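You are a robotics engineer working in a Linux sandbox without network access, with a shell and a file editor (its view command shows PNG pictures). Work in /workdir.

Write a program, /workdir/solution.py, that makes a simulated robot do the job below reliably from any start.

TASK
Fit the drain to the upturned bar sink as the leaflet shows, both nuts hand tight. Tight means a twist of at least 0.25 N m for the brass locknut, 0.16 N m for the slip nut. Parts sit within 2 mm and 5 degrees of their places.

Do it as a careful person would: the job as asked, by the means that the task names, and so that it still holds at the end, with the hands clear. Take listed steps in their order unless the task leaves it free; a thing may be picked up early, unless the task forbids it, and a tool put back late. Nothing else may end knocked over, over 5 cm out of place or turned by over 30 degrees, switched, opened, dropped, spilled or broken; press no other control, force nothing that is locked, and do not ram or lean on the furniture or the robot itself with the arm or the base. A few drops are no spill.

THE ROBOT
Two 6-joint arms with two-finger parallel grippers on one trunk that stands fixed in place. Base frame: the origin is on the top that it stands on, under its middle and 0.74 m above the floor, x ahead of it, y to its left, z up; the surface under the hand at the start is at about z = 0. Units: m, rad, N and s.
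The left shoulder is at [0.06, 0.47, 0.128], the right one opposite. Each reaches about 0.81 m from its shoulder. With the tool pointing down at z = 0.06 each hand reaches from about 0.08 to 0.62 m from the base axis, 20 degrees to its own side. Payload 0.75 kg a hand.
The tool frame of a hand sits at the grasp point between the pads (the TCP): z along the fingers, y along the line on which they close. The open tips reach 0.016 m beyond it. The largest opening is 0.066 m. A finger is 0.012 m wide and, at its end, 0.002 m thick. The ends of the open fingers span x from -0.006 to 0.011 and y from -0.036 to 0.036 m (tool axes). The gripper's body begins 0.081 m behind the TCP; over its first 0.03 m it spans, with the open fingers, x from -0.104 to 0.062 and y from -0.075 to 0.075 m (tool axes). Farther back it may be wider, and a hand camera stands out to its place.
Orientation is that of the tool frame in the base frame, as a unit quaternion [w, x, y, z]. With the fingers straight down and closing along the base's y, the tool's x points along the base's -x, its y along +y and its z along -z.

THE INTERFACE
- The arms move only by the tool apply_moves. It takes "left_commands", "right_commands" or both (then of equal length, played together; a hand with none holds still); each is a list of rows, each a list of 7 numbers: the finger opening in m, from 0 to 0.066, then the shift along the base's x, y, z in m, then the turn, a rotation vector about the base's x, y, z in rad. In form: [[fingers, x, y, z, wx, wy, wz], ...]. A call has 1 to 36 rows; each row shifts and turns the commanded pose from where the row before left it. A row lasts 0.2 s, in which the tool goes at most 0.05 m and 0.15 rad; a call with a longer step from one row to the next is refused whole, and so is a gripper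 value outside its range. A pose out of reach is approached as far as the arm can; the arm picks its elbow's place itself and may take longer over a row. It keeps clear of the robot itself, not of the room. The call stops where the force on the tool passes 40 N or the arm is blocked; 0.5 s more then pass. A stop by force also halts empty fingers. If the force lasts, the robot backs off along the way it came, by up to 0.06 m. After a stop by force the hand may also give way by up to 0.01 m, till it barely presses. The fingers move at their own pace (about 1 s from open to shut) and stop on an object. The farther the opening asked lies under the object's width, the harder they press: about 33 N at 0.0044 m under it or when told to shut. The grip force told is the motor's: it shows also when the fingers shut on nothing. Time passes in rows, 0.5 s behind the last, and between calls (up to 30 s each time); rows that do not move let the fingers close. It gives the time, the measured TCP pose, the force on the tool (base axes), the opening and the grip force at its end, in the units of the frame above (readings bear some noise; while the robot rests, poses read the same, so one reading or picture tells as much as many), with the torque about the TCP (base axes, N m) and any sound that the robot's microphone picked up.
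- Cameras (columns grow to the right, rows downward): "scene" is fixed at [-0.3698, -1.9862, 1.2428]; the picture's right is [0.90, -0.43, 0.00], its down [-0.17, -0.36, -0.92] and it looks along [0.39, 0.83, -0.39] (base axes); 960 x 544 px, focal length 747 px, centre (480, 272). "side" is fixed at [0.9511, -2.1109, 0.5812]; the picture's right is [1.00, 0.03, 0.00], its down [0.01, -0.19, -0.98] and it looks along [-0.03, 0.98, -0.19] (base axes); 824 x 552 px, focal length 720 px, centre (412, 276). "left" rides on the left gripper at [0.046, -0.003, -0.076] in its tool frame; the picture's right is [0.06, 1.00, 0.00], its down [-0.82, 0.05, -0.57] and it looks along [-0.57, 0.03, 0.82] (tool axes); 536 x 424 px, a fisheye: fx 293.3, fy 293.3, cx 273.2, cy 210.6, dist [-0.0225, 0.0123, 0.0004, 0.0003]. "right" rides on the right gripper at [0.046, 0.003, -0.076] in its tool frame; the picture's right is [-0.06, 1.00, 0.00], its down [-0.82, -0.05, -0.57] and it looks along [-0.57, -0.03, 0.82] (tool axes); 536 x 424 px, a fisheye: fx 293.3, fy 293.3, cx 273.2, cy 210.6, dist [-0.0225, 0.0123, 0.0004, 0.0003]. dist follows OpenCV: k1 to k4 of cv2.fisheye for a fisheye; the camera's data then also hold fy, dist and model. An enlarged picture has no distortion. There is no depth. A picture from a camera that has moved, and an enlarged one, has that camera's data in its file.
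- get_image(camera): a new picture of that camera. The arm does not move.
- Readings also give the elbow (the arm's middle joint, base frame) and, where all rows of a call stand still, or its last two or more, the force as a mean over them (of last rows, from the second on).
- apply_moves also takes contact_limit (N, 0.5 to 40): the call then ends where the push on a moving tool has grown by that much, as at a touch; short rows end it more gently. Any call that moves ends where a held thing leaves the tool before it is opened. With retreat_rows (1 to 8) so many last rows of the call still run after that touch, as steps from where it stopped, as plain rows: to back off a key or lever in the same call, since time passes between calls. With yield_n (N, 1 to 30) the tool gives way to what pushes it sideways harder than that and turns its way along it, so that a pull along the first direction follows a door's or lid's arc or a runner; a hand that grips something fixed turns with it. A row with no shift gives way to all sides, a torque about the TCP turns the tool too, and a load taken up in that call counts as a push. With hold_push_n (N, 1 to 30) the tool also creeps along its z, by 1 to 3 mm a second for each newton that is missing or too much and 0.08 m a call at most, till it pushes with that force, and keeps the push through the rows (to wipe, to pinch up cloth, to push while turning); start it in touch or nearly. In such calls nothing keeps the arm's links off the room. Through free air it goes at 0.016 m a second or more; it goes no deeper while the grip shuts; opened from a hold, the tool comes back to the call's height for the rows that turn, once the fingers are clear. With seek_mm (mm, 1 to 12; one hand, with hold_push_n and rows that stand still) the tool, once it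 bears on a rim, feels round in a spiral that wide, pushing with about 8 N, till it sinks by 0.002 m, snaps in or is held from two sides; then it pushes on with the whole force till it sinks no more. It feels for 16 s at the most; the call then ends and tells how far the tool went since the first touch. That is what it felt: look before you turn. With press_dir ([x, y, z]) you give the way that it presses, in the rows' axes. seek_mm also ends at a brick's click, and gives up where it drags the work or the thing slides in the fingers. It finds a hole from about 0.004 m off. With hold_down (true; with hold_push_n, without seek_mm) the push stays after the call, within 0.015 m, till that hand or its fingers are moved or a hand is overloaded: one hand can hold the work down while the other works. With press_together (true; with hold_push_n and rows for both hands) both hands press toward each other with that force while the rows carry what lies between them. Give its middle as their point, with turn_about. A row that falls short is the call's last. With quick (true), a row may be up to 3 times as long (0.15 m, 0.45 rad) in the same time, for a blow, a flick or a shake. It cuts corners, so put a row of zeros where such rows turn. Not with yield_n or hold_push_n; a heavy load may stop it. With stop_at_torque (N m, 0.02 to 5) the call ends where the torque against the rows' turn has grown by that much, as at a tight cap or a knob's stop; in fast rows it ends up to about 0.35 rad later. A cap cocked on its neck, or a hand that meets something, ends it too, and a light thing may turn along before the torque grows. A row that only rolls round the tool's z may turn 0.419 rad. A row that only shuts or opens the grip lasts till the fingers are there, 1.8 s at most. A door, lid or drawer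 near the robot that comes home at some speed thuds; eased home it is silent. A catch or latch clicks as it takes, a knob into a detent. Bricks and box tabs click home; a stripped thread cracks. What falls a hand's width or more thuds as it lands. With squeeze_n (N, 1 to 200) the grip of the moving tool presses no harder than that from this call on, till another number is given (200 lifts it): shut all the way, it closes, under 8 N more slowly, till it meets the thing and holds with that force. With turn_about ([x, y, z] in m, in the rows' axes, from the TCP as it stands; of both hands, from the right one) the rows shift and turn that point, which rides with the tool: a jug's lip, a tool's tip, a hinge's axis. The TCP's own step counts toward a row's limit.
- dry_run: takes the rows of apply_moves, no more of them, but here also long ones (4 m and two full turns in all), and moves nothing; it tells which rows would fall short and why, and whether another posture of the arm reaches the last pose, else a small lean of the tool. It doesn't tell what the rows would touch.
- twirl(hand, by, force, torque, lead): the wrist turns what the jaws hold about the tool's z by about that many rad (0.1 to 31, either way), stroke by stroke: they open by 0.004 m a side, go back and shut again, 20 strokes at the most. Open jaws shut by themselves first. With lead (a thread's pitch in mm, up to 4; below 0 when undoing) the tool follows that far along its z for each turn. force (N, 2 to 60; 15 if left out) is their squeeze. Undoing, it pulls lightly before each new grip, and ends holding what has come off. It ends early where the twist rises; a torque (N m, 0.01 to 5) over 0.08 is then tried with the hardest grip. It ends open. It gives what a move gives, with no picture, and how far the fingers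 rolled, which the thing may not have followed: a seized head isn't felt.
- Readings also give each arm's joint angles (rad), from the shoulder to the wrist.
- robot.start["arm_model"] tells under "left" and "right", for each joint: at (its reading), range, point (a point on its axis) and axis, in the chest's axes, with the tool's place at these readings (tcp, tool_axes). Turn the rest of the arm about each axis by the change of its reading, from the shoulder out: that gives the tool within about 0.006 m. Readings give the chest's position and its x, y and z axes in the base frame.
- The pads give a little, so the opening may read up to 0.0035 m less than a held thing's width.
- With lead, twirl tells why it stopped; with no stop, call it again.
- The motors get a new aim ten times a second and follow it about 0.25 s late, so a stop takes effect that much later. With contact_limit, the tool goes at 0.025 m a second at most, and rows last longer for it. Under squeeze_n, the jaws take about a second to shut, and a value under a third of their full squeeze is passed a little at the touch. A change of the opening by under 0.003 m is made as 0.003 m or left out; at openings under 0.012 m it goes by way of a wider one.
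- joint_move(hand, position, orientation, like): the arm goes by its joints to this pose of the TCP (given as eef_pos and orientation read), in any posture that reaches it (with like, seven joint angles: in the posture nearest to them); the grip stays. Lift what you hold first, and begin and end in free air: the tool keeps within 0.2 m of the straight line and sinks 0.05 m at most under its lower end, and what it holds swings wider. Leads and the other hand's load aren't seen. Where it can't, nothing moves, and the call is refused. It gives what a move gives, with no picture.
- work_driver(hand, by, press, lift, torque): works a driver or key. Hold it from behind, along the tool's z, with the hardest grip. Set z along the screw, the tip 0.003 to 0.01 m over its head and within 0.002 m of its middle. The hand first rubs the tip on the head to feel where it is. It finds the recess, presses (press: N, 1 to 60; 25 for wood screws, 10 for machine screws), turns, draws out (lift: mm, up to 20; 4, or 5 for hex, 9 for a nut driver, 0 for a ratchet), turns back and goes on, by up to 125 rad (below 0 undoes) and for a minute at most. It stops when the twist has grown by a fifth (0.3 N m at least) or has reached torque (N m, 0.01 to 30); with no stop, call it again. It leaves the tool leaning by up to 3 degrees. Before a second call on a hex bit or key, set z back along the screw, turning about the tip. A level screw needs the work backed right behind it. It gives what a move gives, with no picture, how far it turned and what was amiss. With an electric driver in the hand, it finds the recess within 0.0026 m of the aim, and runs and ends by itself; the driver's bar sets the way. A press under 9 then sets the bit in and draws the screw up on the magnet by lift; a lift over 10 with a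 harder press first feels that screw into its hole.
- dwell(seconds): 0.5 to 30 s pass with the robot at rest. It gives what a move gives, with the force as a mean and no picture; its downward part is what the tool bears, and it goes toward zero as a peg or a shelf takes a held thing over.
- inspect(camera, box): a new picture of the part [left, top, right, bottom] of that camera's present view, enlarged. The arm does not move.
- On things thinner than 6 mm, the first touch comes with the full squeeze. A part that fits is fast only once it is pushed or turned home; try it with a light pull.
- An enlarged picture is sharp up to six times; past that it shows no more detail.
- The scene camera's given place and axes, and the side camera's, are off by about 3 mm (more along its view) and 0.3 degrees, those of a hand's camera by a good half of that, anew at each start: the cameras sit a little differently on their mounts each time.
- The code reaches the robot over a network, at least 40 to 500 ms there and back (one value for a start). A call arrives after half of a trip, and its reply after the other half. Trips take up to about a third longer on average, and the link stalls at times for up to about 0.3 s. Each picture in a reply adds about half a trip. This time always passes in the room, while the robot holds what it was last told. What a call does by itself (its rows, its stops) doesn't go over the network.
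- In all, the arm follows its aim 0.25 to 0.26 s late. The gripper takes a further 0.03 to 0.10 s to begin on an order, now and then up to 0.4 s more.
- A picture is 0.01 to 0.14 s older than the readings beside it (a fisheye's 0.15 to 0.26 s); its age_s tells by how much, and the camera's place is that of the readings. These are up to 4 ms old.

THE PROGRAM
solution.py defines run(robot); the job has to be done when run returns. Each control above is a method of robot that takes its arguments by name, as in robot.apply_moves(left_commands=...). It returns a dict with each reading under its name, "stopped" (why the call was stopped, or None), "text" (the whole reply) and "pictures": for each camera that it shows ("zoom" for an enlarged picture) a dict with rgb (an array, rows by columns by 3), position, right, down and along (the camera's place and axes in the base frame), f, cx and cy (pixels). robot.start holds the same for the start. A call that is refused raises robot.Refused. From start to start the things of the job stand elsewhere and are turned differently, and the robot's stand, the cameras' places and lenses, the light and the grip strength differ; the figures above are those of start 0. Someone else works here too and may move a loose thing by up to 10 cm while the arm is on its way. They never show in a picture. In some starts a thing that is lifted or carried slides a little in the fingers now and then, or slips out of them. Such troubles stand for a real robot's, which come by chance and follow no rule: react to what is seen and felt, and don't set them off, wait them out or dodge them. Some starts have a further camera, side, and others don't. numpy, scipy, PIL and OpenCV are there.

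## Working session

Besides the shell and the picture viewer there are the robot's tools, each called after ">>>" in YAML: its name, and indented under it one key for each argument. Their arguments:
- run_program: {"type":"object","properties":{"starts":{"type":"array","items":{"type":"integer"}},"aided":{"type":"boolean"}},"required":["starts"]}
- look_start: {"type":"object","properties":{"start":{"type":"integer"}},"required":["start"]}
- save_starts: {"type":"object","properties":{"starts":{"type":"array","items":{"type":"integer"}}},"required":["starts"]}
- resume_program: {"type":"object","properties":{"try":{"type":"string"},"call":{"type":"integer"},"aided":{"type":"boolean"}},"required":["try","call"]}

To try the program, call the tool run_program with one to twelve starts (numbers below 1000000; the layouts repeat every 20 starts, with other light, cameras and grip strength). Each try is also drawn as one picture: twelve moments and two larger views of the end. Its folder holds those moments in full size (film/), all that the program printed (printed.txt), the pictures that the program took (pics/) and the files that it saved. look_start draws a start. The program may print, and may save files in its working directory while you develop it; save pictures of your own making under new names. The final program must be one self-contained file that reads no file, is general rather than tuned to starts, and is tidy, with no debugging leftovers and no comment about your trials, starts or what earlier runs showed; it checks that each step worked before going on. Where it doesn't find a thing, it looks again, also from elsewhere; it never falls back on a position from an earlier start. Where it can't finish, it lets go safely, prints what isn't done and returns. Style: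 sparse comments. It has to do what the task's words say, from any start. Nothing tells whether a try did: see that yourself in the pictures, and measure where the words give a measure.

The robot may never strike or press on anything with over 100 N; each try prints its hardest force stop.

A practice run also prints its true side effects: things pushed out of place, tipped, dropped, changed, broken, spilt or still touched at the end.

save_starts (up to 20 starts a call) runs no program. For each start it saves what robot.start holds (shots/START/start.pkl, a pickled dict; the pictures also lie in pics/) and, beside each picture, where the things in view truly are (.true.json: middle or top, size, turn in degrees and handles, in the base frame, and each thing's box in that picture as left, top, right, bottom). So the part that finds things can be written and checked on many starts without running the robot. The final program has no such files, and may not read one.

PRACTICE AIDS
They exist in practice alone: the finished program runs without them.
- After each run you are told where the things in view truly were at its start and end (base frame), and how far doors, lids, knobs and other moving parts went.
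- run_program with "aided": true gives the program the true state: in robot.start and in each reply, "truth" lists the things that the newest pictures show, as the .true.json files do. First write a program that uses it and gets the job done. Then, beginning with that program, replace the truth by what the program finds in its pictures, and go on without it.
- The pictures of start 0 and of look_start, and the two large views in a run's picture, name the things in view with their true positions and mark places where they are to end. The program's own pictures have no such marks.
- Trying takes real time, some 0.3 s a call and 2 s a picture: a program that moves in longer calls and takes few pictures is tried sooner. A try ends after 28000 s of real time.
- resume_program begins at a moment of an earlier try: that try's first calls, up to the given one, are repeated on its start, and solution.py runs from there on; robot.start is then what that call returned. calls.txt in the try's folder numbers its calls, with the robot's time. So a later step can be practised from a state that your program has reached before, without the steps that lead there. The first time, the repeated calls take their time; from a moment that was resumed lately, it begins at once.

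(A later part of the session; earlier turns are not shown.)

>>> run_program:
  starts: [0,4,13,27]
  aided: true

```text
start 0: the program crashed; ended at 7 s after 5 calls; force stops 0; side effects: none; picture: runs/032_start0/film.png
truly, at the start (base frame, m): drain gasket middle [0.285, -0.182, 0.023], turned -87.0 degrees; friction washer middle [0.289, -0.278, 0.022], turned -87.0 degrees; flanged tailpiece middle [0.46, -0.223, 0.058], turned -87.0 degrees; brass locknut middle [0.4, -0.145, 0.019], turned 95.0 degrees; slip nut middle [0.434, -0.305, 0.022], turned -133.0 degrees; drain parts board middle [0.37, -0.227, 0.01], turned -87.0 degrees; sink drain leaflet middle [0.628, -0.242, 0.133], turned -90.0 degrees
truly, at the end (base frame, m): drain gasket middle [0.285, -0.182, 0.023], turned -87.0 degrees; friction washer middle [0.289, -0.278, 0.022], turned -87.0 degrees; flanged tailpiece middle [0.46, -0.223, 0.058], turned -87.0 degrees; brass locknut middle [0.4, -0.145, 0.019], turned 95.0 degrees; slip nut middle [0.434, -0.305, 0.022], turned -133.0 degrees; drain parts board middle [0.37, -0.227, 0.01], turned -87.0 degrees; upturned bar sink middle [0.352, 0.04, 0.076], turned -90.0 degrees; sink drain leaflet middle [0.628, -0.242, 0.133], turned -90.0 degrees; screen panel middle [0.86, 0.27, 0.149], turned -90.0 degrees
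left lag [ 3.9 40.5 27.4 11.5  3.2  6.2] fr [ 47.  74. 108. 100.  40. 100.]
Traceback (most recent call last):
  File "solution.py", line 558, in run
    try: job(Spy(robot))
         ~~~^^^^^^^^^^^^
  File "solution.py", line 574, in job
    p = np.array([x, s * y, 0.2]); G = frame(pointing(h.bearing(p), 0.1), p); go(h, shifted(G, UP * 0.04))
                                                                              ~~^^^^^^^^^^^^^^^^^^^^^^^^^^
  File "solution.py", line 564, in go
    end = h.posture(T); n = int(np.abs(end - h.q).max() / 0.09) + 1; a = h.q
                                       ~~~~^~~~~
TypeError: unsupported operand type(s) for -: 'NoneType' and 'float'

start 4: the program crashed; ended at 7 s after 5 calls; force stops 0; side effects: none; picture: runs/032_start4/film.png
truly, at the start (base frame, m): drain gasket middle [0.172, -0.156, 0.023], turned -92.0 degrees; friction washer middle [0.169, -0.252, 0.022], turned -92.0 degrees; flanged tailpiece middle [0.344, -0.21, 0.058], turned -92.0 degrees; brass locknut middle [0.25, -0.193, 0.019], turned -102.0 degrees; slip nut middle [0.325, -0.282, 0.022], turned -61.0 degrees; drain parts board middle [0.254, -0.207, 0.01], turned -92.0 degrees; sink drain leaflet middle [0.505, -0.14, 0.133], turned -91.0 degrees
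truly, at the end (base frame, m): drain gasket middle [0.172, -0.156, 0.023], turned -92.0 degrees; friction washer middle [0.169, -0.252, 0.022], turned -92.0 degrees; flanged tailpiece middle [0.344, -0.21, 0.058], turned -92.0 degrees; brass locknut middle [0.25, -0.193, 0.019], turned -102.0 degrees; slip nut middle [0.325, -0.282, 0.022], turned -61.0 degrees; drain parts board middle [0.254, -0.207, 0.01], turned -92.0 degrees; screen panel middle [0.76, 0.27, 0.149], turned -90.0 degrees; upturned bar sink middle [0.252, 0.04, 0.076], turned -90.0 degrees; sink drain leaflet middle [0.505, -0.14, 0.133], turned -91.0 degrees
left lag [ 4.9 32.8  7.   5.7 12.8  5. ] fr [ 59.  60.  40.  96. 100.  85.]
Traceback (most recent call last):
  File "solution.py", line 558, in run
    try: job(Spy(robot))
         ~~~^^^^^^^^^^^^
  File "solution.py", line 574, in job
    p = np.array([x, s * y, 0.2]); G = frame(pointing(h.bearing(p), 0.1), p); go(h, shifted(G, UP * 0.04))
                                                                              ~~^^^^^^^^^^^^^^^^^^^^^^^^^^
  File "solution.py", line 564, in go
    end = h.posture(T); n = int(np.abs(end - h.q).max() / 0.09) + 1; a = h.q
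                                       ~~~~^~~~~
TypeError: unsupported operand type(s) for -: 'NoneType' and 'float'

start 13: the program crashed; ended at 8 s after 5 calls; force stops 0; side effects: none; picture: runs/032_start13/film.png
truly, at the start (base frame, m): drain gasket middle [0.261, -0.074, 0.023], turned -86.0 degrees; friction washer middle [0.268, -0.17, 0.022], turned -86.0 degrees; flanged tailpiece middle [0.437, -0.11, 0.058], turned -86.0 degrees; brass locknut middle [0.359, -0.067, 0.019], turned -86.0 degrees; slip nut middle [0.394, -0.194, 0.022], turned 92.0 degrees; upturned bar sink middle [0.352, 0.14, 0.076], turned -90.0 degrees; drain parts board middle [0.348, -0.116, 0.01], turned -86.0 degrees; sink drain leaflet middle [0.605, -0.097, 0.133], turned -87.0 degrees
truly, at the end (base frame, m): drain gasket middle [0.261, -0.074, 0.023], turned -86.0 degrees; friction washer middle [0.268, -0.17, 0.022], turned -86.0 degrees; flanged tailpiece middle [0.437, -0.11, 0.058], turned -86.0 degrees; brass locknut middle [0.359, -0.067, 0.019], turned -86.0 degrees; slip nut middle [0.394, -0.194, 0.022], turned 92.0 degrees; upturned bar sink middle [0.352, 0.14, 0.076], turned -90.0 degrees; drain parts board middle [0.348, -0.116, 0.01], turned -86.0 degrees; sink drain leaflet middle [0.605, -0.097, 0.133], turned -87.0 degrees
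left lag [ 4.9 30.1  9.2  6.8 12.2  7.5] fr [ 59.  54.  40. 100. 100. 100.]
Traceback (most recent call last):
  File "solution.py", line 558, in run
    try: job(Spy(robot))
         ~~~^^^^^^^^^^^^
  File "solution.py", line 574, in job
    p = np.array([x, s * y, 0.2]); G = frame(pointing(h.bearing(p), 0.1), p); go(h, shifted(G, UP * 0.04))
                                                                              ~~^^^^^^^^^^^^^^^^^^^^^^^^^^
  File "solution.py", line 564, in go
    end = h.posture(T); n = int(np.abs(end - h.q).max() / 0.09) + 1; a = h.q
                                       ~~~~^~~~~
TypeError: unsupported operand type(s) for -: 'NoneType' and 'float'

start 27: the program crashed; ended at 7 s after 5 calls; force stops 0; side effects: none; picture: runs/032_start27/film.png
truly, at the start (base frame, m): drain gasket middle [0.212, -0.069, 0.023], turned -86.0 degrees; friction washer middle [0.218, -0.164, 0.022], turned -86.0 degrees; flanged tailpiece middle [0.388, -0.105, 0.058], turned -86.0 degrees; brass locknut middle [0.31, -0.062, 0.019], turned -86.0 degrees; slip nut middle [0.369, -0.212, 0.018], turned -27.0 degrees; sink drain leaflet middle [0.564, -0.182, 0.133], turned -86.0 degrees; drain parts board middle [0.298, -0.111, 0.01], turned -86.0 degrees; upturned bar sink middle [0.302, 0.14, 0.076], turned -90.0 degrees
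truly, at the end (base frame, m): drain gasket middle [0.212, -0.069, 0.023], turned -86.0 degrees; friction washer middle [0.218, -0.164, 0.022], turned -86.0 degrees; flanged tailpiece middle [0.388, -0.105, 0.058], turned -86.0 degrees; brass locknut middle [0.31, -0.062, 0.019], turned -86.0 degrees; slip nut middle [0.369, -0.212, 0.018], turned -27.0 degrees; upturned bar sink middle [0.302, 0.14, 0.076], turned -90.0 degrees; sink drain leaflet middle [0.564, -0.182, 0.133], turned -86.0 degrees; drain parts board middle [0.298, -0.111, 0.01], turned -86.0 degrees; screen panel middle [0.81, 0.37, 0.149], turned -90.0 degrees
left lag [ 9.8 30.1 10.3  1.9  9.5  9.8] fr [100.  54.  40.  40. 100. 100.]
Traceback (most recent call last):
  File "solution.py", line 558, in run
    try: job(Spy(robot))
         ~~~^^^^^^^^^^^^
  File "solution.py", line 574, in job
    p = np.array([x, s * y, 0.2]); G = frame(pointing(h.bearing(p), 0.1), p); go(h, shifted(G, UP * 0.04))
                                                                              ~~^^^^^^^^^^^^^^^^^^^^^^^^^^
  File "solution.py", line 564, in go
    end = h.posture(T); n = int(np.abs(end - h.q).max() / 0.09) + 1; a = h.q
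                                       ~~~~^~~~~
TypeError: unsupported operand type(s) for -: 'NoneType' and 'float'
```

```bash
cd /workdir; ls; ls dev
```

```text
__pycache__
dev
mont.py
pics
runs
shots
solution.py
start0
a1.py
a2.py
a3.py
a4.py
a5.py
a6.py
base0.py
build.sh
c1.py
c2.py
cal.py
cam0.py
d_log.py
data.py
e1.py
e10.py
e11.py
e12.py
e13.py
e14.py
e15.py
e16.py
e17.py
e18.py
e19.py
e2.py
e3.py
e4.py
e5.py
e6.py
e7.py
e8.py
e9.py
k1.py
k2.py
k3.py
k4.py
k5.py
lay.py
lib.py
m_arm.py
m_hand.py
m_see.py
old
rt.py
sc.py
sf.py
t1.py
t2.py
t3.py
x_job.py
```

```bash
cd /workdir/dev; cat build.sh; cat m_arm.py
```

```text
#!/bin/bash
# build.sh EXP : modules + dev logging + experiment -> solution.py
cd /workdir/dev; cat $(for m in m_arm m_see m_hand m_find m_job; do [ -f $m.py ] && echo $m.py; done) d_log.py $1.py > ../solution.py; python3 -m py_compile ../solution.py
import cv2
import numpy as np
from scipy.spatial.transform import Rotation

UP = np.array([0.0, 0.0, 1.0])
OPEN = 0.066


def frame(R, p):
    T = np.eye(4)
    T[:3, :3], T[:3, 3] = R, p
    return T


def turn(v):
    return cv2.Rodrigues(np.array(v, float))[0]


def turn_of(R):
    if R.trace() < 2.9:
        return Rotation.from_matrix(R).as_rotvec()
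    v = np.array([R[2, 1] - R[1, 2], R[0, 2] - R[2, 0], R[1, 0] - R[0, 1]]) / 2
    return unit(v) * np.arcsin(np.linalg.norm(v))


def twist(A, B):
    """The shift and the turn from pose A to pose B."""
    return np.r_[B[:3, 3] - A[:3, 3], turn_of(B[:3, :3] @ A[:3, :3].T)]


def apply(T, P):
    return np.asarray(P) @ T[:3, :3].T + T[:3, 3]


def inverse(T):
    return frame(T[:3, :3].T, -T[:3, :3].T @ T[:3, 3])


def shifted(T, d):
    return frame(T[:3, :3], T[:3, 3] + d)


def lifted(T, height):
    return shifted(T, T[:3, 2] * height)


def unit(v):
    return v / (np.linalg.norm(v, axis=-1, keepdims=True) + 1e-12)


def angle(a, b):
    return np.arctan2(np.linalg.norm(np.cross(a, b)), a @ b)


def swing(a, b):
    """The shortest turn that takes direction a to direction b."""
    return turn(unit(np.cross(a, b)) * angle(a, b))


def pointing(yaw, lean=0.0):
    """Tool down with its camera looking toward yaw, the fingers leaning that way."""
    return turn(UP * yaw) @ turn([0, -lean, 0]) @ np.diag([-1.0, 1.0, -1.0])


class Failed(Exception):
    """A step did not work out; it may be tried again."""


class Arm:
    """One arm, driven in joint space so that the friction lag and the zero error of each joint can be cancelled."""

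    JOINTS = [0, 1, 3, 4, 5, 6]

    def __init__(self, robot, name):
        self.robot, self.name = robot, name
        start = robot.start
        model = start["arm_model"][name]
        chest = frame(np.array(start["chest axes"]).T, start["chest position"])
        self.zero = np.array(model["at"])[self.JOINTS]
        self.limits = np.array(model["range"])[self.JOINTS]
        self.axes = unit(np.array(model["axis"])[self.JOINTS]) @ chest[:3, :3].T
        self.points = apply(chest, np.array(model["point"])[self.JOINTS])
        self.home = chest @ frame(turn(turn_of(np.array(model["tool_axes"]).T)), model["tcp"])
        self.shoulder = self.points[1]
        self.bias, self.friction, self.opening = np.zeros(6), np.full(6, 0.7), OPEN
        self.read(start)
        self.anchor()

    def read(self, reply):
        w, x, y, z = reply[self.name + "_orientation"]
        pose = frame(Rotation.from_quat([x, y, z, w]).as_matrix(), reply[self.name + "_eef_pos"])
        q = np.array(reply[self.name + "_joint angles"])[self.JOINTS]
        F, J = self.forward(q)
        weight = np.array([8.0, 8, 8, 1, 1, 1])
        J = J * weight[:, None]
        self.q = q + np.linalg.solve(J.T @ J + np.eye(6), J.T @ (weight * twist(F, pose))) + self.bias
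        self.pose = self.forward(self.q)[0]
        self.width = reply[self.name + "_gripper_width"]
        self.force = np.array(reply[self.name + "_force"])
        self.torque = np.array(reply[self.name + "_wrist_torque"])
        self.reply = reply

    def anchor(self):
        self.aim = self.q - self.bias
        self.slack = np.array([0.5, 0.4, 0.3, 0.5, 0.5, 0.5])

    def chain(self, q):
        """The tool's pose, and the axis and a point of each joint."""
        R, p, axes, points = np.eye(3), np.zeros(3), [], []
        for axis, point, by in zip(self.axes, self.points, q - self.zero):
            axes.append(R @ axis)
            points.append(R @ point + p)
            R = R @ turn(axis * by)
            p = points[-1] - R @ point
        return frame(R, p) @ self.home, np.array(axes), np.array(points)

    def forward(self, q):
        T, axes, points = self.chain(q)
        return T, np.vstack([np.cross(axes, T[:3, 3] - points).T, axes.T])

    def solve(self, T, q):
        q = np.array(q, float)
        for _ in range(25):
            F, J = self.forward(q)
            e = twist(F, T)
            if np.abs(e).max() < 1e-5:
                return q
            step = np.linalg.solve(J.T @ J + 1e-6 * np.eye(6), J.T @ e)
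            q += step * min(1.0, 0.5 / np.abs(step).max())
        return None

    def posture(self, T):
        """Joint angles for a pose, elbow up and wrist well bent; None where it is out of easy reach."""
        wrist = T[:3, 3] - 0.2 * T[:3, 2] - self.shoulder
        if not 0.21 < np.linalg.norm(wrist) < 0.584:
            return None
        q = np.array([np.arctan2(wrist[1], wrist[0]) * self.axes[0, 2], 0.2, 1.4, 0.0, 1.4, 0.0])
        F, J = self.forward(q)
        x = F[:3, :3].T @ swing(T[:3, 2], F[:3, 2]) @ T[:3, 0]
        q[5] = np.arctan2(x[1], x[0]) * np.sign(J[3:, 5] @ F[:3, 2])
        q = self.solve(T, q)
        if q is None:
            return None
        if q[4] < 0:
            q[3:] = q[3] + np.pi, -q[4], q[5] + np.pi
        q = (q + np.pi) % (2 * np.pi) - np.pi
        inside = (q > self.limits[:, 0] + 0.1).all() and (q < self.limits[:, 1] - 0.1).all()
        return q if inside and q[4] > 0.42 and abs(q[3]) < 1.9 and abs(q[5]) < 2.7 else None

    def bearing(self, p):
        return np.arctan2(p[1] - self.shoulder[1], p[0] - self.shoulder[0])

    def band(self, q):
        """How far each joint's aim has to go back before the joint follows; it grows with the load."""
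        points = self.chain(q)[2]
        lever = np.hypot(*(points[4] - self.shoulder)[:2])
        return self.friction * [0.007, 0.010 + 0.087 * lever, 0.009 + 0.03 * lever, 0.005, 0.007, 0.005]

    def gauge(self):
        """Measures the friction by going to and fro."""
        middle, lag = self.q, np.zeros(6)
        for way in (1, -1, 1, -1):
            self.follow([middle + way * np.array([0.02, -0.025, 0.04, 0.04, 0.04, 0.04]) * t for t in (0.4, 0.8, 1)])
            lag += way * (self.aim - self.q) * [1, -1, 1, 1, 1, 1] / 2
        self.friction = np.clip(0.85 * lag * self.friction / self.band(middle), 0.4, [1, 1.3, 1.1, 1, 1, 1])
        return lag

    def follow(self, path, **options):
        """Runs through joint angles, one set a row."""
        path = list(path)
        while path:
            q, aim, slack, rows = self.q, self.aim, self.slack, []
            turned, lag, before = q, slack * self.band(q), self.forward(aim)[0]
            while path and len(rows) < 30:
                goal = path.pop(0)
                moved = np.abs(goal - turned) > 0.0012
                slack = np.where(moved, goal < turned, slack)
                turned = np.where(moved, goal, turned)
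                new = slack * self.band(goal)
                aim, lag, q = aim + goal - q + lag - new, new, goal
                after = self.forward(aim)[0]
                step, before = twist(before, after), after
                parts = int(max(np.linalg.norm(step[:3]) / 0.049, np.linalg.norm(step[3:]) / 0.149)) + 1
                rows += [step / parts] * parts
            start = self.q
            self.rows(rows, **options)
            moved = self.q - start
            wound = np.clip(self.slack - (aim - self.aim - moved) / self.band(self.q), 0, 1)
            self.slack, self.aim = np.where(np.abs(moved) > 0.003, slack, wound), aim

    def rows(self, rows, **options):
        rows = [[self.opening, *map(float, row)] for row in rows]
        self.read(self.robot.apply_moves(**{self.name + "_commands": rows}, **options))
        if self.reply["stopped"]:
            self.anchor()
            raise Failed(f"the {self.name} arm was {self.reply['stopped']}")

    def line(self, *goals, step=0.02, **options):
        path, T, q = [], self.pose, self.q
        for goal in goals:
            way = twist(T, goal)
            count = int(max(np.linalg.norm(way[:3]) / step, np.linalg.norm(way[3:]) / 0.11)) + 1
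            for t in np.arange(1, count + 1) / count:
                q = self.solve(frame(turn(way[3:] * t) @ T[:3, :3], T[:3, 3] + way[:3] * t), q)
                if q is None or q[2] < 0.3 or q[4] < 0.2:
                    raise Failed(f"the {self.name} arm cannot reach there")
                path.append(q)
            T = goal
        self.follow(path, **options)

    def nudge(self, shift, point):
        """A small shift of a point that rides with the tool, by elbow and wrist alone: they stick least."""
        J = self.forward(self.q)[1]
        J = J[:3] + np.cross(J[3:].T, self.pose[:3, :3] @ point).T
        step = np.zeros(6)
        step[2:5] = np.linalg.solve(J[:, 2:5], shift)
        self.follow([self.q + step * t for t in (0.5, 1, 1)])

    def roll(self, by, sink=0.0, **options):
        """Turns the tool about its own z, clockwise as it looks, and moves it that far along z."""
        count = int(abs(by) / 0.4) + 1
        before = self.forward(self.aim)[0]
        after = lifted(before, sink) @ frame(turn(UP * by), np.zeros(3))
        self.rows([np.r_[before[:3, 2] * sink, before[:3, 2] * by] / count] * count, **options)
        self.aim = self.solve(after, self.aim - [0, 0, 0, 0, 0, by])

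    def fingers(self, opening, squeeze=200):
        self.opening = opening
        self.rows([np.zeros(6)], squeeze_n=squeeze)
```

```bash
cd /workdir/dev; cat m_see.py; cat m_hand.py; cat d_log.py
```

```text
class View:
    """A hand camera's picture, placed in that arm's own reading of the base frame."""

    def __init__(self, picture, mount, offset, width):
        axes = np.array([picture["right"], picture["down"], picture["along"]]).T
        self.pose = frame(turn(turn_of(axes)), picture["position"])
        self.tool = self.pose @ inverse(mount)
        self.pose = shifted(self.pose, self.tool[:3, :3] @ offset)
        self.eye = self.pose[:3, 3]
        self.f, self.centre = picture["f"], np.array([picture["cx"], picture["cy"]])
        self.dist = picture["dist"] if picture.get("model") == "fisheye" else None
        self.rgb, self.width = picture["rgb"], width
        self.size = np.array(self.rgb.shape[1::-1])
        self.log = cv2.GaussianBlur(np.log(self.rgb.astype(np.float32) + 25), (0, 0), 0.7)

    def project(self, P):
        X = (P - self.eye) @ self.pose[:3, :3]
        if self.dist is None:
            gain = 1 / np.maximum(X[..., 2], 1e-3)
        else:
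            r = np.hypot(X[..., 0], X[..., 1]) + 1e-12
            t = np.arctan2(r, X[..., 2])
            gain = t * np.polyval([*self.dist[::-1], 1.0], t * t) / r
        return self.centre + self.f * X[..., :2] * gain[..., None]

    def sample(self, uv):
        grid = (uv - 0.5).astype(np.float32)
        return cv2.remap(self.log, grid, None, cv2.INTER_LINEAR, borderMode=cv2.BORDER_REPLICATE)

    def inside(self, uv):
        ok = ((uv > 3) & (uv < self.size - 3)).all(-1)
        return ok if self.dist is None else ok & (np.linalg.norm(uv - self.centre, axis=-1) < 305)

    def on_finger(self, P, margin=0.001):
        """Whether the line of sight through each point meets a finger, taken as a wedge."""
        eye = apply(inverse(self.tool), self.eye)
        ray = apply(inverse(self.tool), P) - eye
        hit = np.zeros(P.shape[:-1], bool)
        for side in (1, -1):
            enter, leave = np.zeros(hit.shape), np.full(hit.shape, 99.0)
            for *normal, limit in ((0, 0, 1, 0.016), (0, -side, 0, -self.width / 2),
                                   (-1, 0, 0.166, 0.0049), (1, 0, 0.166, 0.011),
                                   (0, side, 0.55, 0.011 + self.width / 2)):
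                rate, room = ray @ normal, limit + margin - eye @ normal
                t = room / np.where(np.abs(rate) < 1e-9, 1e-9, rate)
                enter = np.where(rate < 0, np.maximum(enter, t), enter)
                leave = np.where(rate < 0, leave, np.minimum(leave, t))
            hit |= enter < leave
        return hit


def circle(count):
    a = (np.arange(count) + 0.5) * 2 * np.pi / count
    return np.c_[np.cos(a), np.sin(a), 0 * a]


class Lathe:
    """A turned shape, in mm: tubes (inner r, outer r, foot z, top z), and the rims and walls that show as edges.

    tone weighs the log colour channels so that the shape stands out from what lies round it.
    """

    def __init__(self, tubes, rims, walls, tone):
        self.tubes = np.array(tubes, float) / 1000
        self.rims = np.array(rims, float) / 1000
        self.walls = np.array(walls, float).reshape(-1, 3) / 1000
        self.tone = np.array(tone, float)
        self.radius = self.tubes[:, 1].max()
        self.foot, self.top = self.tubes[:, 2].min(), self.tubes[:, 3].max()

    def hides(self, eye, P, beyond=1.0, grow=0.0):
        ray = (P - eye)[:, None]
        r0, r1, z0, z1 = (self.tubes + grow * np.array([-1, 1, -1, 1])).T
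        rise = np.where(np.abs(ray[..., 2]) < 1e-9, 1e-9, ray[..., 2])
        a, b = (z0 - eye[2]) / rise, (z1 - eye[2]) / rise
        enter, leave = np.maximum(np.minimum(a, b), 0), np.minimum(np.maximum(a, b), beyond)
        flat = ray[..., :2]
        nearest = np.clip(-(flat @ eye[:2]) / ((flat * flat).sum(-1) + 1e-12), enter, leave)
        r = [np.linalg.norm(eye[:2] + flat * t[..., None], axis=-1) for t in (enter, leave, nearest)]
        return ((enter < leave) & (np.maximum(r[0], r[1]) > r0) & (r[2] < r1)).any(1)

    def lines(self, eye):
        ring = circle(64)
        P = [ring * r + UP * z for r, z in self.rims]
        tangent = [np.cross(UP, ring)] * len(P)
        for r, z0, z1 in self.walls:
            z = np.linspace(z0, z1, int((z1 - z0) / 0.003) + 3)[1:-1, None]
            for side in (1, -1):
                a = np.arctan2(eye[1], eye[0]) + side * np.arccos(min(1, r / (np.hypot(*eye[:2]) + 1e-9)))
                P.append(np.array([np.cos(a), np.sin(a), 0]) * r + UP * z)
                tangent.append(np.tile(UP, (len(z), 1)))
        return np.concatenate(P), np.concatenate(tangent)

    def outline(self, eye):
        """Edge points, the way across each edge, and +1 or -1 where that way leaves or enters the shape."""
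        P, tangent = self.lines(eye)
        across = unit(np.cross(tangent, P - eye))
        seen = ~self.hides(eye, P, grow=-0.00008)
        ahead, behind = (self.hides(eye, P + across * d, 9.0) for d in (0.0003, -0.0003))
        return P, across, behind * 1.0 - ahead, seen


class Flat:
    """Straight dark edges, each given by its two ends in mm and the way out of the dark."""

    tone = np.array([-0.33, -0.33, -0.33])

    def __init__(self, edges, spacing, thickness=0.0):
        self.thickness = thickness
        P, along, out = [], [], []
        for a, b, way in np.array(edges, float) / 1000:
            t = np.linspace(0, 1, int(np.linalg.norm(b - a) / spacing) + 3)[1:-1, None]
            P.append(a + (b - a) * t)
            along.append(np.tile(b - a, (len(t), 1)))
            out.append(np.tile(way, (len(t), 1)))
        self.P, self.along, self.out = np.concatenate(P), np.concatenate(along), np.concatenate(out)

    def outline(self, eye):
        P = self.P - UP * self.thickness * (((eye - self.P) * self.out).sum(1) > 0)[:, None]
        across = unit(np.cross(self.along, P - eye))
        return P, across, np.sign((across * self.out).sum(1)), np.ones(len(P), bool)


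def finger_edges(width):
    edges = []
    for y in (500 * width, -500 * width):
        edges += [((-1.5, y, 16), (7.6, y, 16), (0, 0, 1)), ((-2.4, y, 15), (-8.2, y, -20), (-1, 0, 0)),
                  ((8.4, y, 15), (15.8, y, -8), (1, 0, 0))]
    return Flat(edges, 0.0012)


def pad_edges():
    edges = []
    for s in (1, -1):
        edges += [((-52, s * y, -43), (52, s * y, -43), (0, s * out, 0)) for y, out in ((44.6, -1), (75.1, 1))]
        edges += [((54.3 * x, s * 46, -43), (54.3 * x, s * 74, -43), (x, 0, 0)) for x in (1, -1)]
    return Flat(edges, 0.003, 0.0008)


def ring(thickness, tone):
    return Lathe([(24.25, 30, -thickness, 0)], [(r, z) for r in (24.25, 30) for z in (0, -thickness)], [], tone)


PADS = pad_edges()
SHANK = Lathe([(15.1, 20.5, -44.5, 0), (15.1, 22.9, -44.5, -17.7)],
              [(15.1, 0), (20.5, 0), (22.9, -17.7), (22.9, -44.5)], [(22.9, -44, -19)], (0.8, 0, -0.8))
GASKET = ring(3.1, (-0.4, -0.4, -0.2))
WASHER = ring(1.5, (1, -1, 0))
LOCKNUT = Lathe([(24, 28.7, -11.8, 0), (24, 30, -11.8, -10.8)],
                [(24, 0), (28.7, 0), (24, -11.8), (30, -11.8)], [], (0.8, 0, -0.8))
SLIP_NUT = Lathe([(21.3, 25.5, -18.3, 0), (16.44, 25.5, -2.8, 0)],
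                 [(16.44, 0), (25.5, 0), (16.44, -2.8), (25.5, -18.3)], [], (-0.3, 0, 1))
TAILPIECE = Lathe([(14.95, 15.9, -98, 0), (15, 19, -98, -96), (13.5, 14.5, -106, -98)],
                  [(14.95, 0), (15.9, 0), (19, -96), (19, -98), (15.9, -96)], [(15.9, -95, -2)], (0, 0, 0))


def edge_profiles(view, shapes, T, others, reach, fingers):
    """For each visible edge point of the shapes at pose T, the evidence of an edge along the line across it."""
    eye = apply(inverse(T), view.eye)
    found = []
    for shape in shapes:
        P, across, sign, seen = shape.outline(eye)
        for solid in shapes:
            if solid is not shape and isinstance(solid, Lathe):
                seen = seen & ~solid.hides(eye, P, grow=0.0007)
        P, across = apply(T, P), across @ T[:3, :3].T
        for solid, place in others:
            seen = seen & ~solid.hides(apply(inverse(place), view.eye), apply(inverse(place), P), grow=0.0007)
        seen = seen & view.inside(view.project(P))
        if fingers:
            seen &= ~view.on_finger(P)
        found.append((P[seen], across[seen], sign[seen], np.tile(shape.tone, (seen.sum(), 1))))
    P, across, sign, tone = (np.concatenate(column) for column in zip(*found))
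    if len(P) < 20:
        return None
    uv = view.project(P)
    side = view.project(P + 1e-4 * np.cross(across, unit(P - view.eye))) - uv
    side = unit(side)
    normal = np.c_[side[:, 1], -side[:, 0]]
    normal *= np.sign(((view.project(P + 1e-4 * across) - uv) * normal).sum(1))[:, None]
    line = uv[:, None] + np.arange(-reach - 1, reach + 2)[:, None] * normal[:, None]
    colour = sum(view.sample(line + k * side[:, None]) for k in (-1.5, 0, 1.5)) / 3
    change = colour[:, 2:] - colour[:, :-2]
    strength = np.sqrt((change ** 2).mean(-1))
    agrees = -(change * tone[:, None]).sum(-1) * sign[:, None]
    strength *= np.where(agrees > 0, 1.0, np.where(agrees < 0, 0.35, 0.8))
    slope = np.stack([((view.project(P + 1e-5 * np.eye(3)[k]) - uv) * normal).sum(1) / 1e-5 for k in range(3)], 1)
    return strength, np.c_[slope, np.cross(P - T[:3, 3], slope)], (P, uv, normal)


def crests(strength):
    """Sub-pixel places of the local maxima along each line, and how much each counts, from 0 to 1."""
    a, b, c = strength[:, :-2], strength[:, 1:-1], strength[:, 2:]
    worth = np.where((b >= a) & (b > c), b * b / (b * b + 0.07 ** 2), 0.0)
    place = np.arange(b.shape[1]) - b.shape[1] // 2 + 0.5 * (a - c) / np.minimum(a - 2 * b + c, -1e-9)
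    return np.where(worth > 0, place, 99.0), worth


def fit(view, shapes, guess, spread, others=(), fingers=True, search=True):
    """The pose near a guess at which the shapes' edges best meet the picture's, and the share of them that do.

    spread holds how far off the guess may be: three shifts and three turns, in the base axes.
    """
    rng = np.random.default_rng(0)
    spread = np.array(spread, float) + 1e-9
    T, x = guess, np.zeros(6)

    def posed(x):
        return frame(turn(x[3:]) @ guess[:3, :3], guess[:3, 3] + x[:3])

    cover = np.diag(spread ** 2)
    for stage in range(5 if search else 0):
        seen = edge_profiles(view, shapes, T, others, 30, fingers)
        if seen is None:
            return T, 0.0
        strength, J = seen[:2]
        worth, start = crests(strength)[1].astype(np.float32), x
        for _ in range(2):
            tries = rng.multivariate_normal(np.zeros(6), cover, 700, method="eigh")
            tries[0] = 0
            offsets = (x - start + tries) @ J.T
            blur = float(np.clip(0.3 * offsets.std(0).mean(), 0.8, 4.0))
            table = np.zeros_like(worth)
            for k in range(-int(2.5 * blur), int(2.5 * blur) + 1):
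                table = np.maximum(table, np.roll(worth, k, 1) * np.exp(-0.5 * (k / blur) ** 2))
            table[:, [0, -1]] = 0
            index = np.clip(np.rint(offsets).astype(int) + table.shape[1] // 2, 0, table.shape[1] - 1)
            score = table[np.arange(len(J)), index].mean(1) - 0.003 * (((x + tries) / spread) ** 2).sum(1)
            best = tries[np.argsort(-score)[:25]]
            x = x + best[:8].mean(0)
            cover = 0.25 * cover + 0.9 * np.cov(best.T)
        T = posed(x)
    for tolerance in (2.0, 1.3, 0.9, 0.7):
        seen = edge_profiles(view, shapes, T, others, 6, fingers)
        if seen is None:
            return T, 0.0
        strength, J = seen[:2]
        place, worth = crests(strength)
        rows, step = np.arange(len(J)), np.zeros(6)
        for _ in range(4):
            weight = worth / (1 + ((place - (J @ step)[:, None]) / tolerance) ** 2) ** 2
            pick = weight.argmax(1)
            w = weight[rows, pick]
            H = J.T @ (J * w[:, None]) + np.diag(1 / spread ** 2)
            step = np.linalg.solve(H, J.T @ (w * place[rows, pick]) - x / spread ** 2)
        x = x + step
        T = posed(x)
    return T, float((worth * (np.abs(place - (J @ step)[:, None]) < 1.0)).max(1).sum() / max(len(J), 60))


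class Hand(Arm):
    """An arm with its camera, whose place on the gripper is taken from where it sees the fingertips."""

    def __init__(self, robot, name):
        super().__init__(robot, name)
        self.offset = np.zeros(3)
        picture = robot.start["pictures"][name]
        self.mount = inverse(self.pose) @ View(picture, np.eye(4), self.offset, self.width).pose
        self.wide = View(picture, self.mount, self.offset, self.width)

    def calibrate(self):
        view = self.look()
        T, support = fit(view, [finger_edges(self.width)], view.tool, [0.002] * 3 + [0] * 3, fingers=False)
        if support > 0.6:
            self.offset = self.offset + view.tool[:3, :3].T @ (view.tool[:3, 3] - T[:3, 3])
        return support > 0.6

    def look(self, at=None, radius=0.045):
        """A wide picture, or an enlarged one of the ball round a point."""
        if at is None:
            picture = self.robot.get_image(camera=self.name)["pictures"][self.name]
        else:
            wide = self.wide
            at = apply(wide.tool @ inverse(self.pose), at)
            half = np.clip(wide.f * radius / np.linalg.norm(at - wide.eye), 45, 205)
            middle = np.clip(wide.project(at), half + 1, wide.size - half - 1)
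            box = [int(v) for v in (*(middle - half), *(middle + half))]
            picture = self.robot.inspect(camera=self.name, box=box)["pictures"]["zoom"]
        return View(picture, self.mount, self.offset, self.width)


import pickle
np.set_printoptions(precision=1, suppress=True, linewidth=200)
LOG = []
TRUTH = {}
def save_log():
    pickle.dump(LOG, open('log.pkl', 'wb'))
def truth_of(reply):
    return {t['name'].split()[-1]: t for t in reply.get('truth', [])}
class Spy:
    def __init__(self, robot):
        self.robot, self.start, self.Refused = robot, robot.start, robot.Refused
        TRUTH.update(truth_of(robot.start))
        for h in ('left', 'right'):
            if h not in self.start['pictures']:
                r = robot.get_image(camera=h); self.start['pictures'][h] = r['pictures'][h]; TRUTH.update(truth_of(r))
        LOG.append(('start', self.start))
    def __getattr__(self, name):
        f = getattr(self.robot, name)
        def g(**k):
            r = f(**k)
            TRUTH.update(truth_of(r))
            LOG.append(('call', name, k, {a: b for a, b in r.items() if a != 'pictures'}))
            return r
        return g
_fit = fit
def fit(view, shapes, guess, spread, others=(), fingers=True, search=True):
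    T, s = _fit(view, shapes, guess, spread, others, fingers, search)
    names = lambda x: next((k for k, v in globals().items() if v is x and k.isupper()), None)
    LOG.append(('fit', [names(x) for x in shapes], guess, list(spread), [(names(x), P) for x, P in others], T, s, view.n))
    return T, s
_view = View.__init__
def _init(self, picture, mount, offset, width):
    _view(self, picture, mount, offset, width)
    self.n = len(LOG)
    LOG.append(('view', picture, mount, offset.copy(), width, dict(TRUTH)))
View.__init__ = _init
def deg(R): return np.degrees(turn_of(R))
def top_of(name):
    t = TRUTH[name]; c = np.array(t['centre']); c[2] += t['size'][2] / 2
    return frame(np.eye(3), c)
def tr(name):
    t = TRUTH[name]; return (t['centre'], t['foot_top_z'], t['tilt'])

def main(job):
    def run(robot):
        try: job(Spy(robot))
        except Failed as e: print('FAILED', e)
        finally: save_log()
    return run
```

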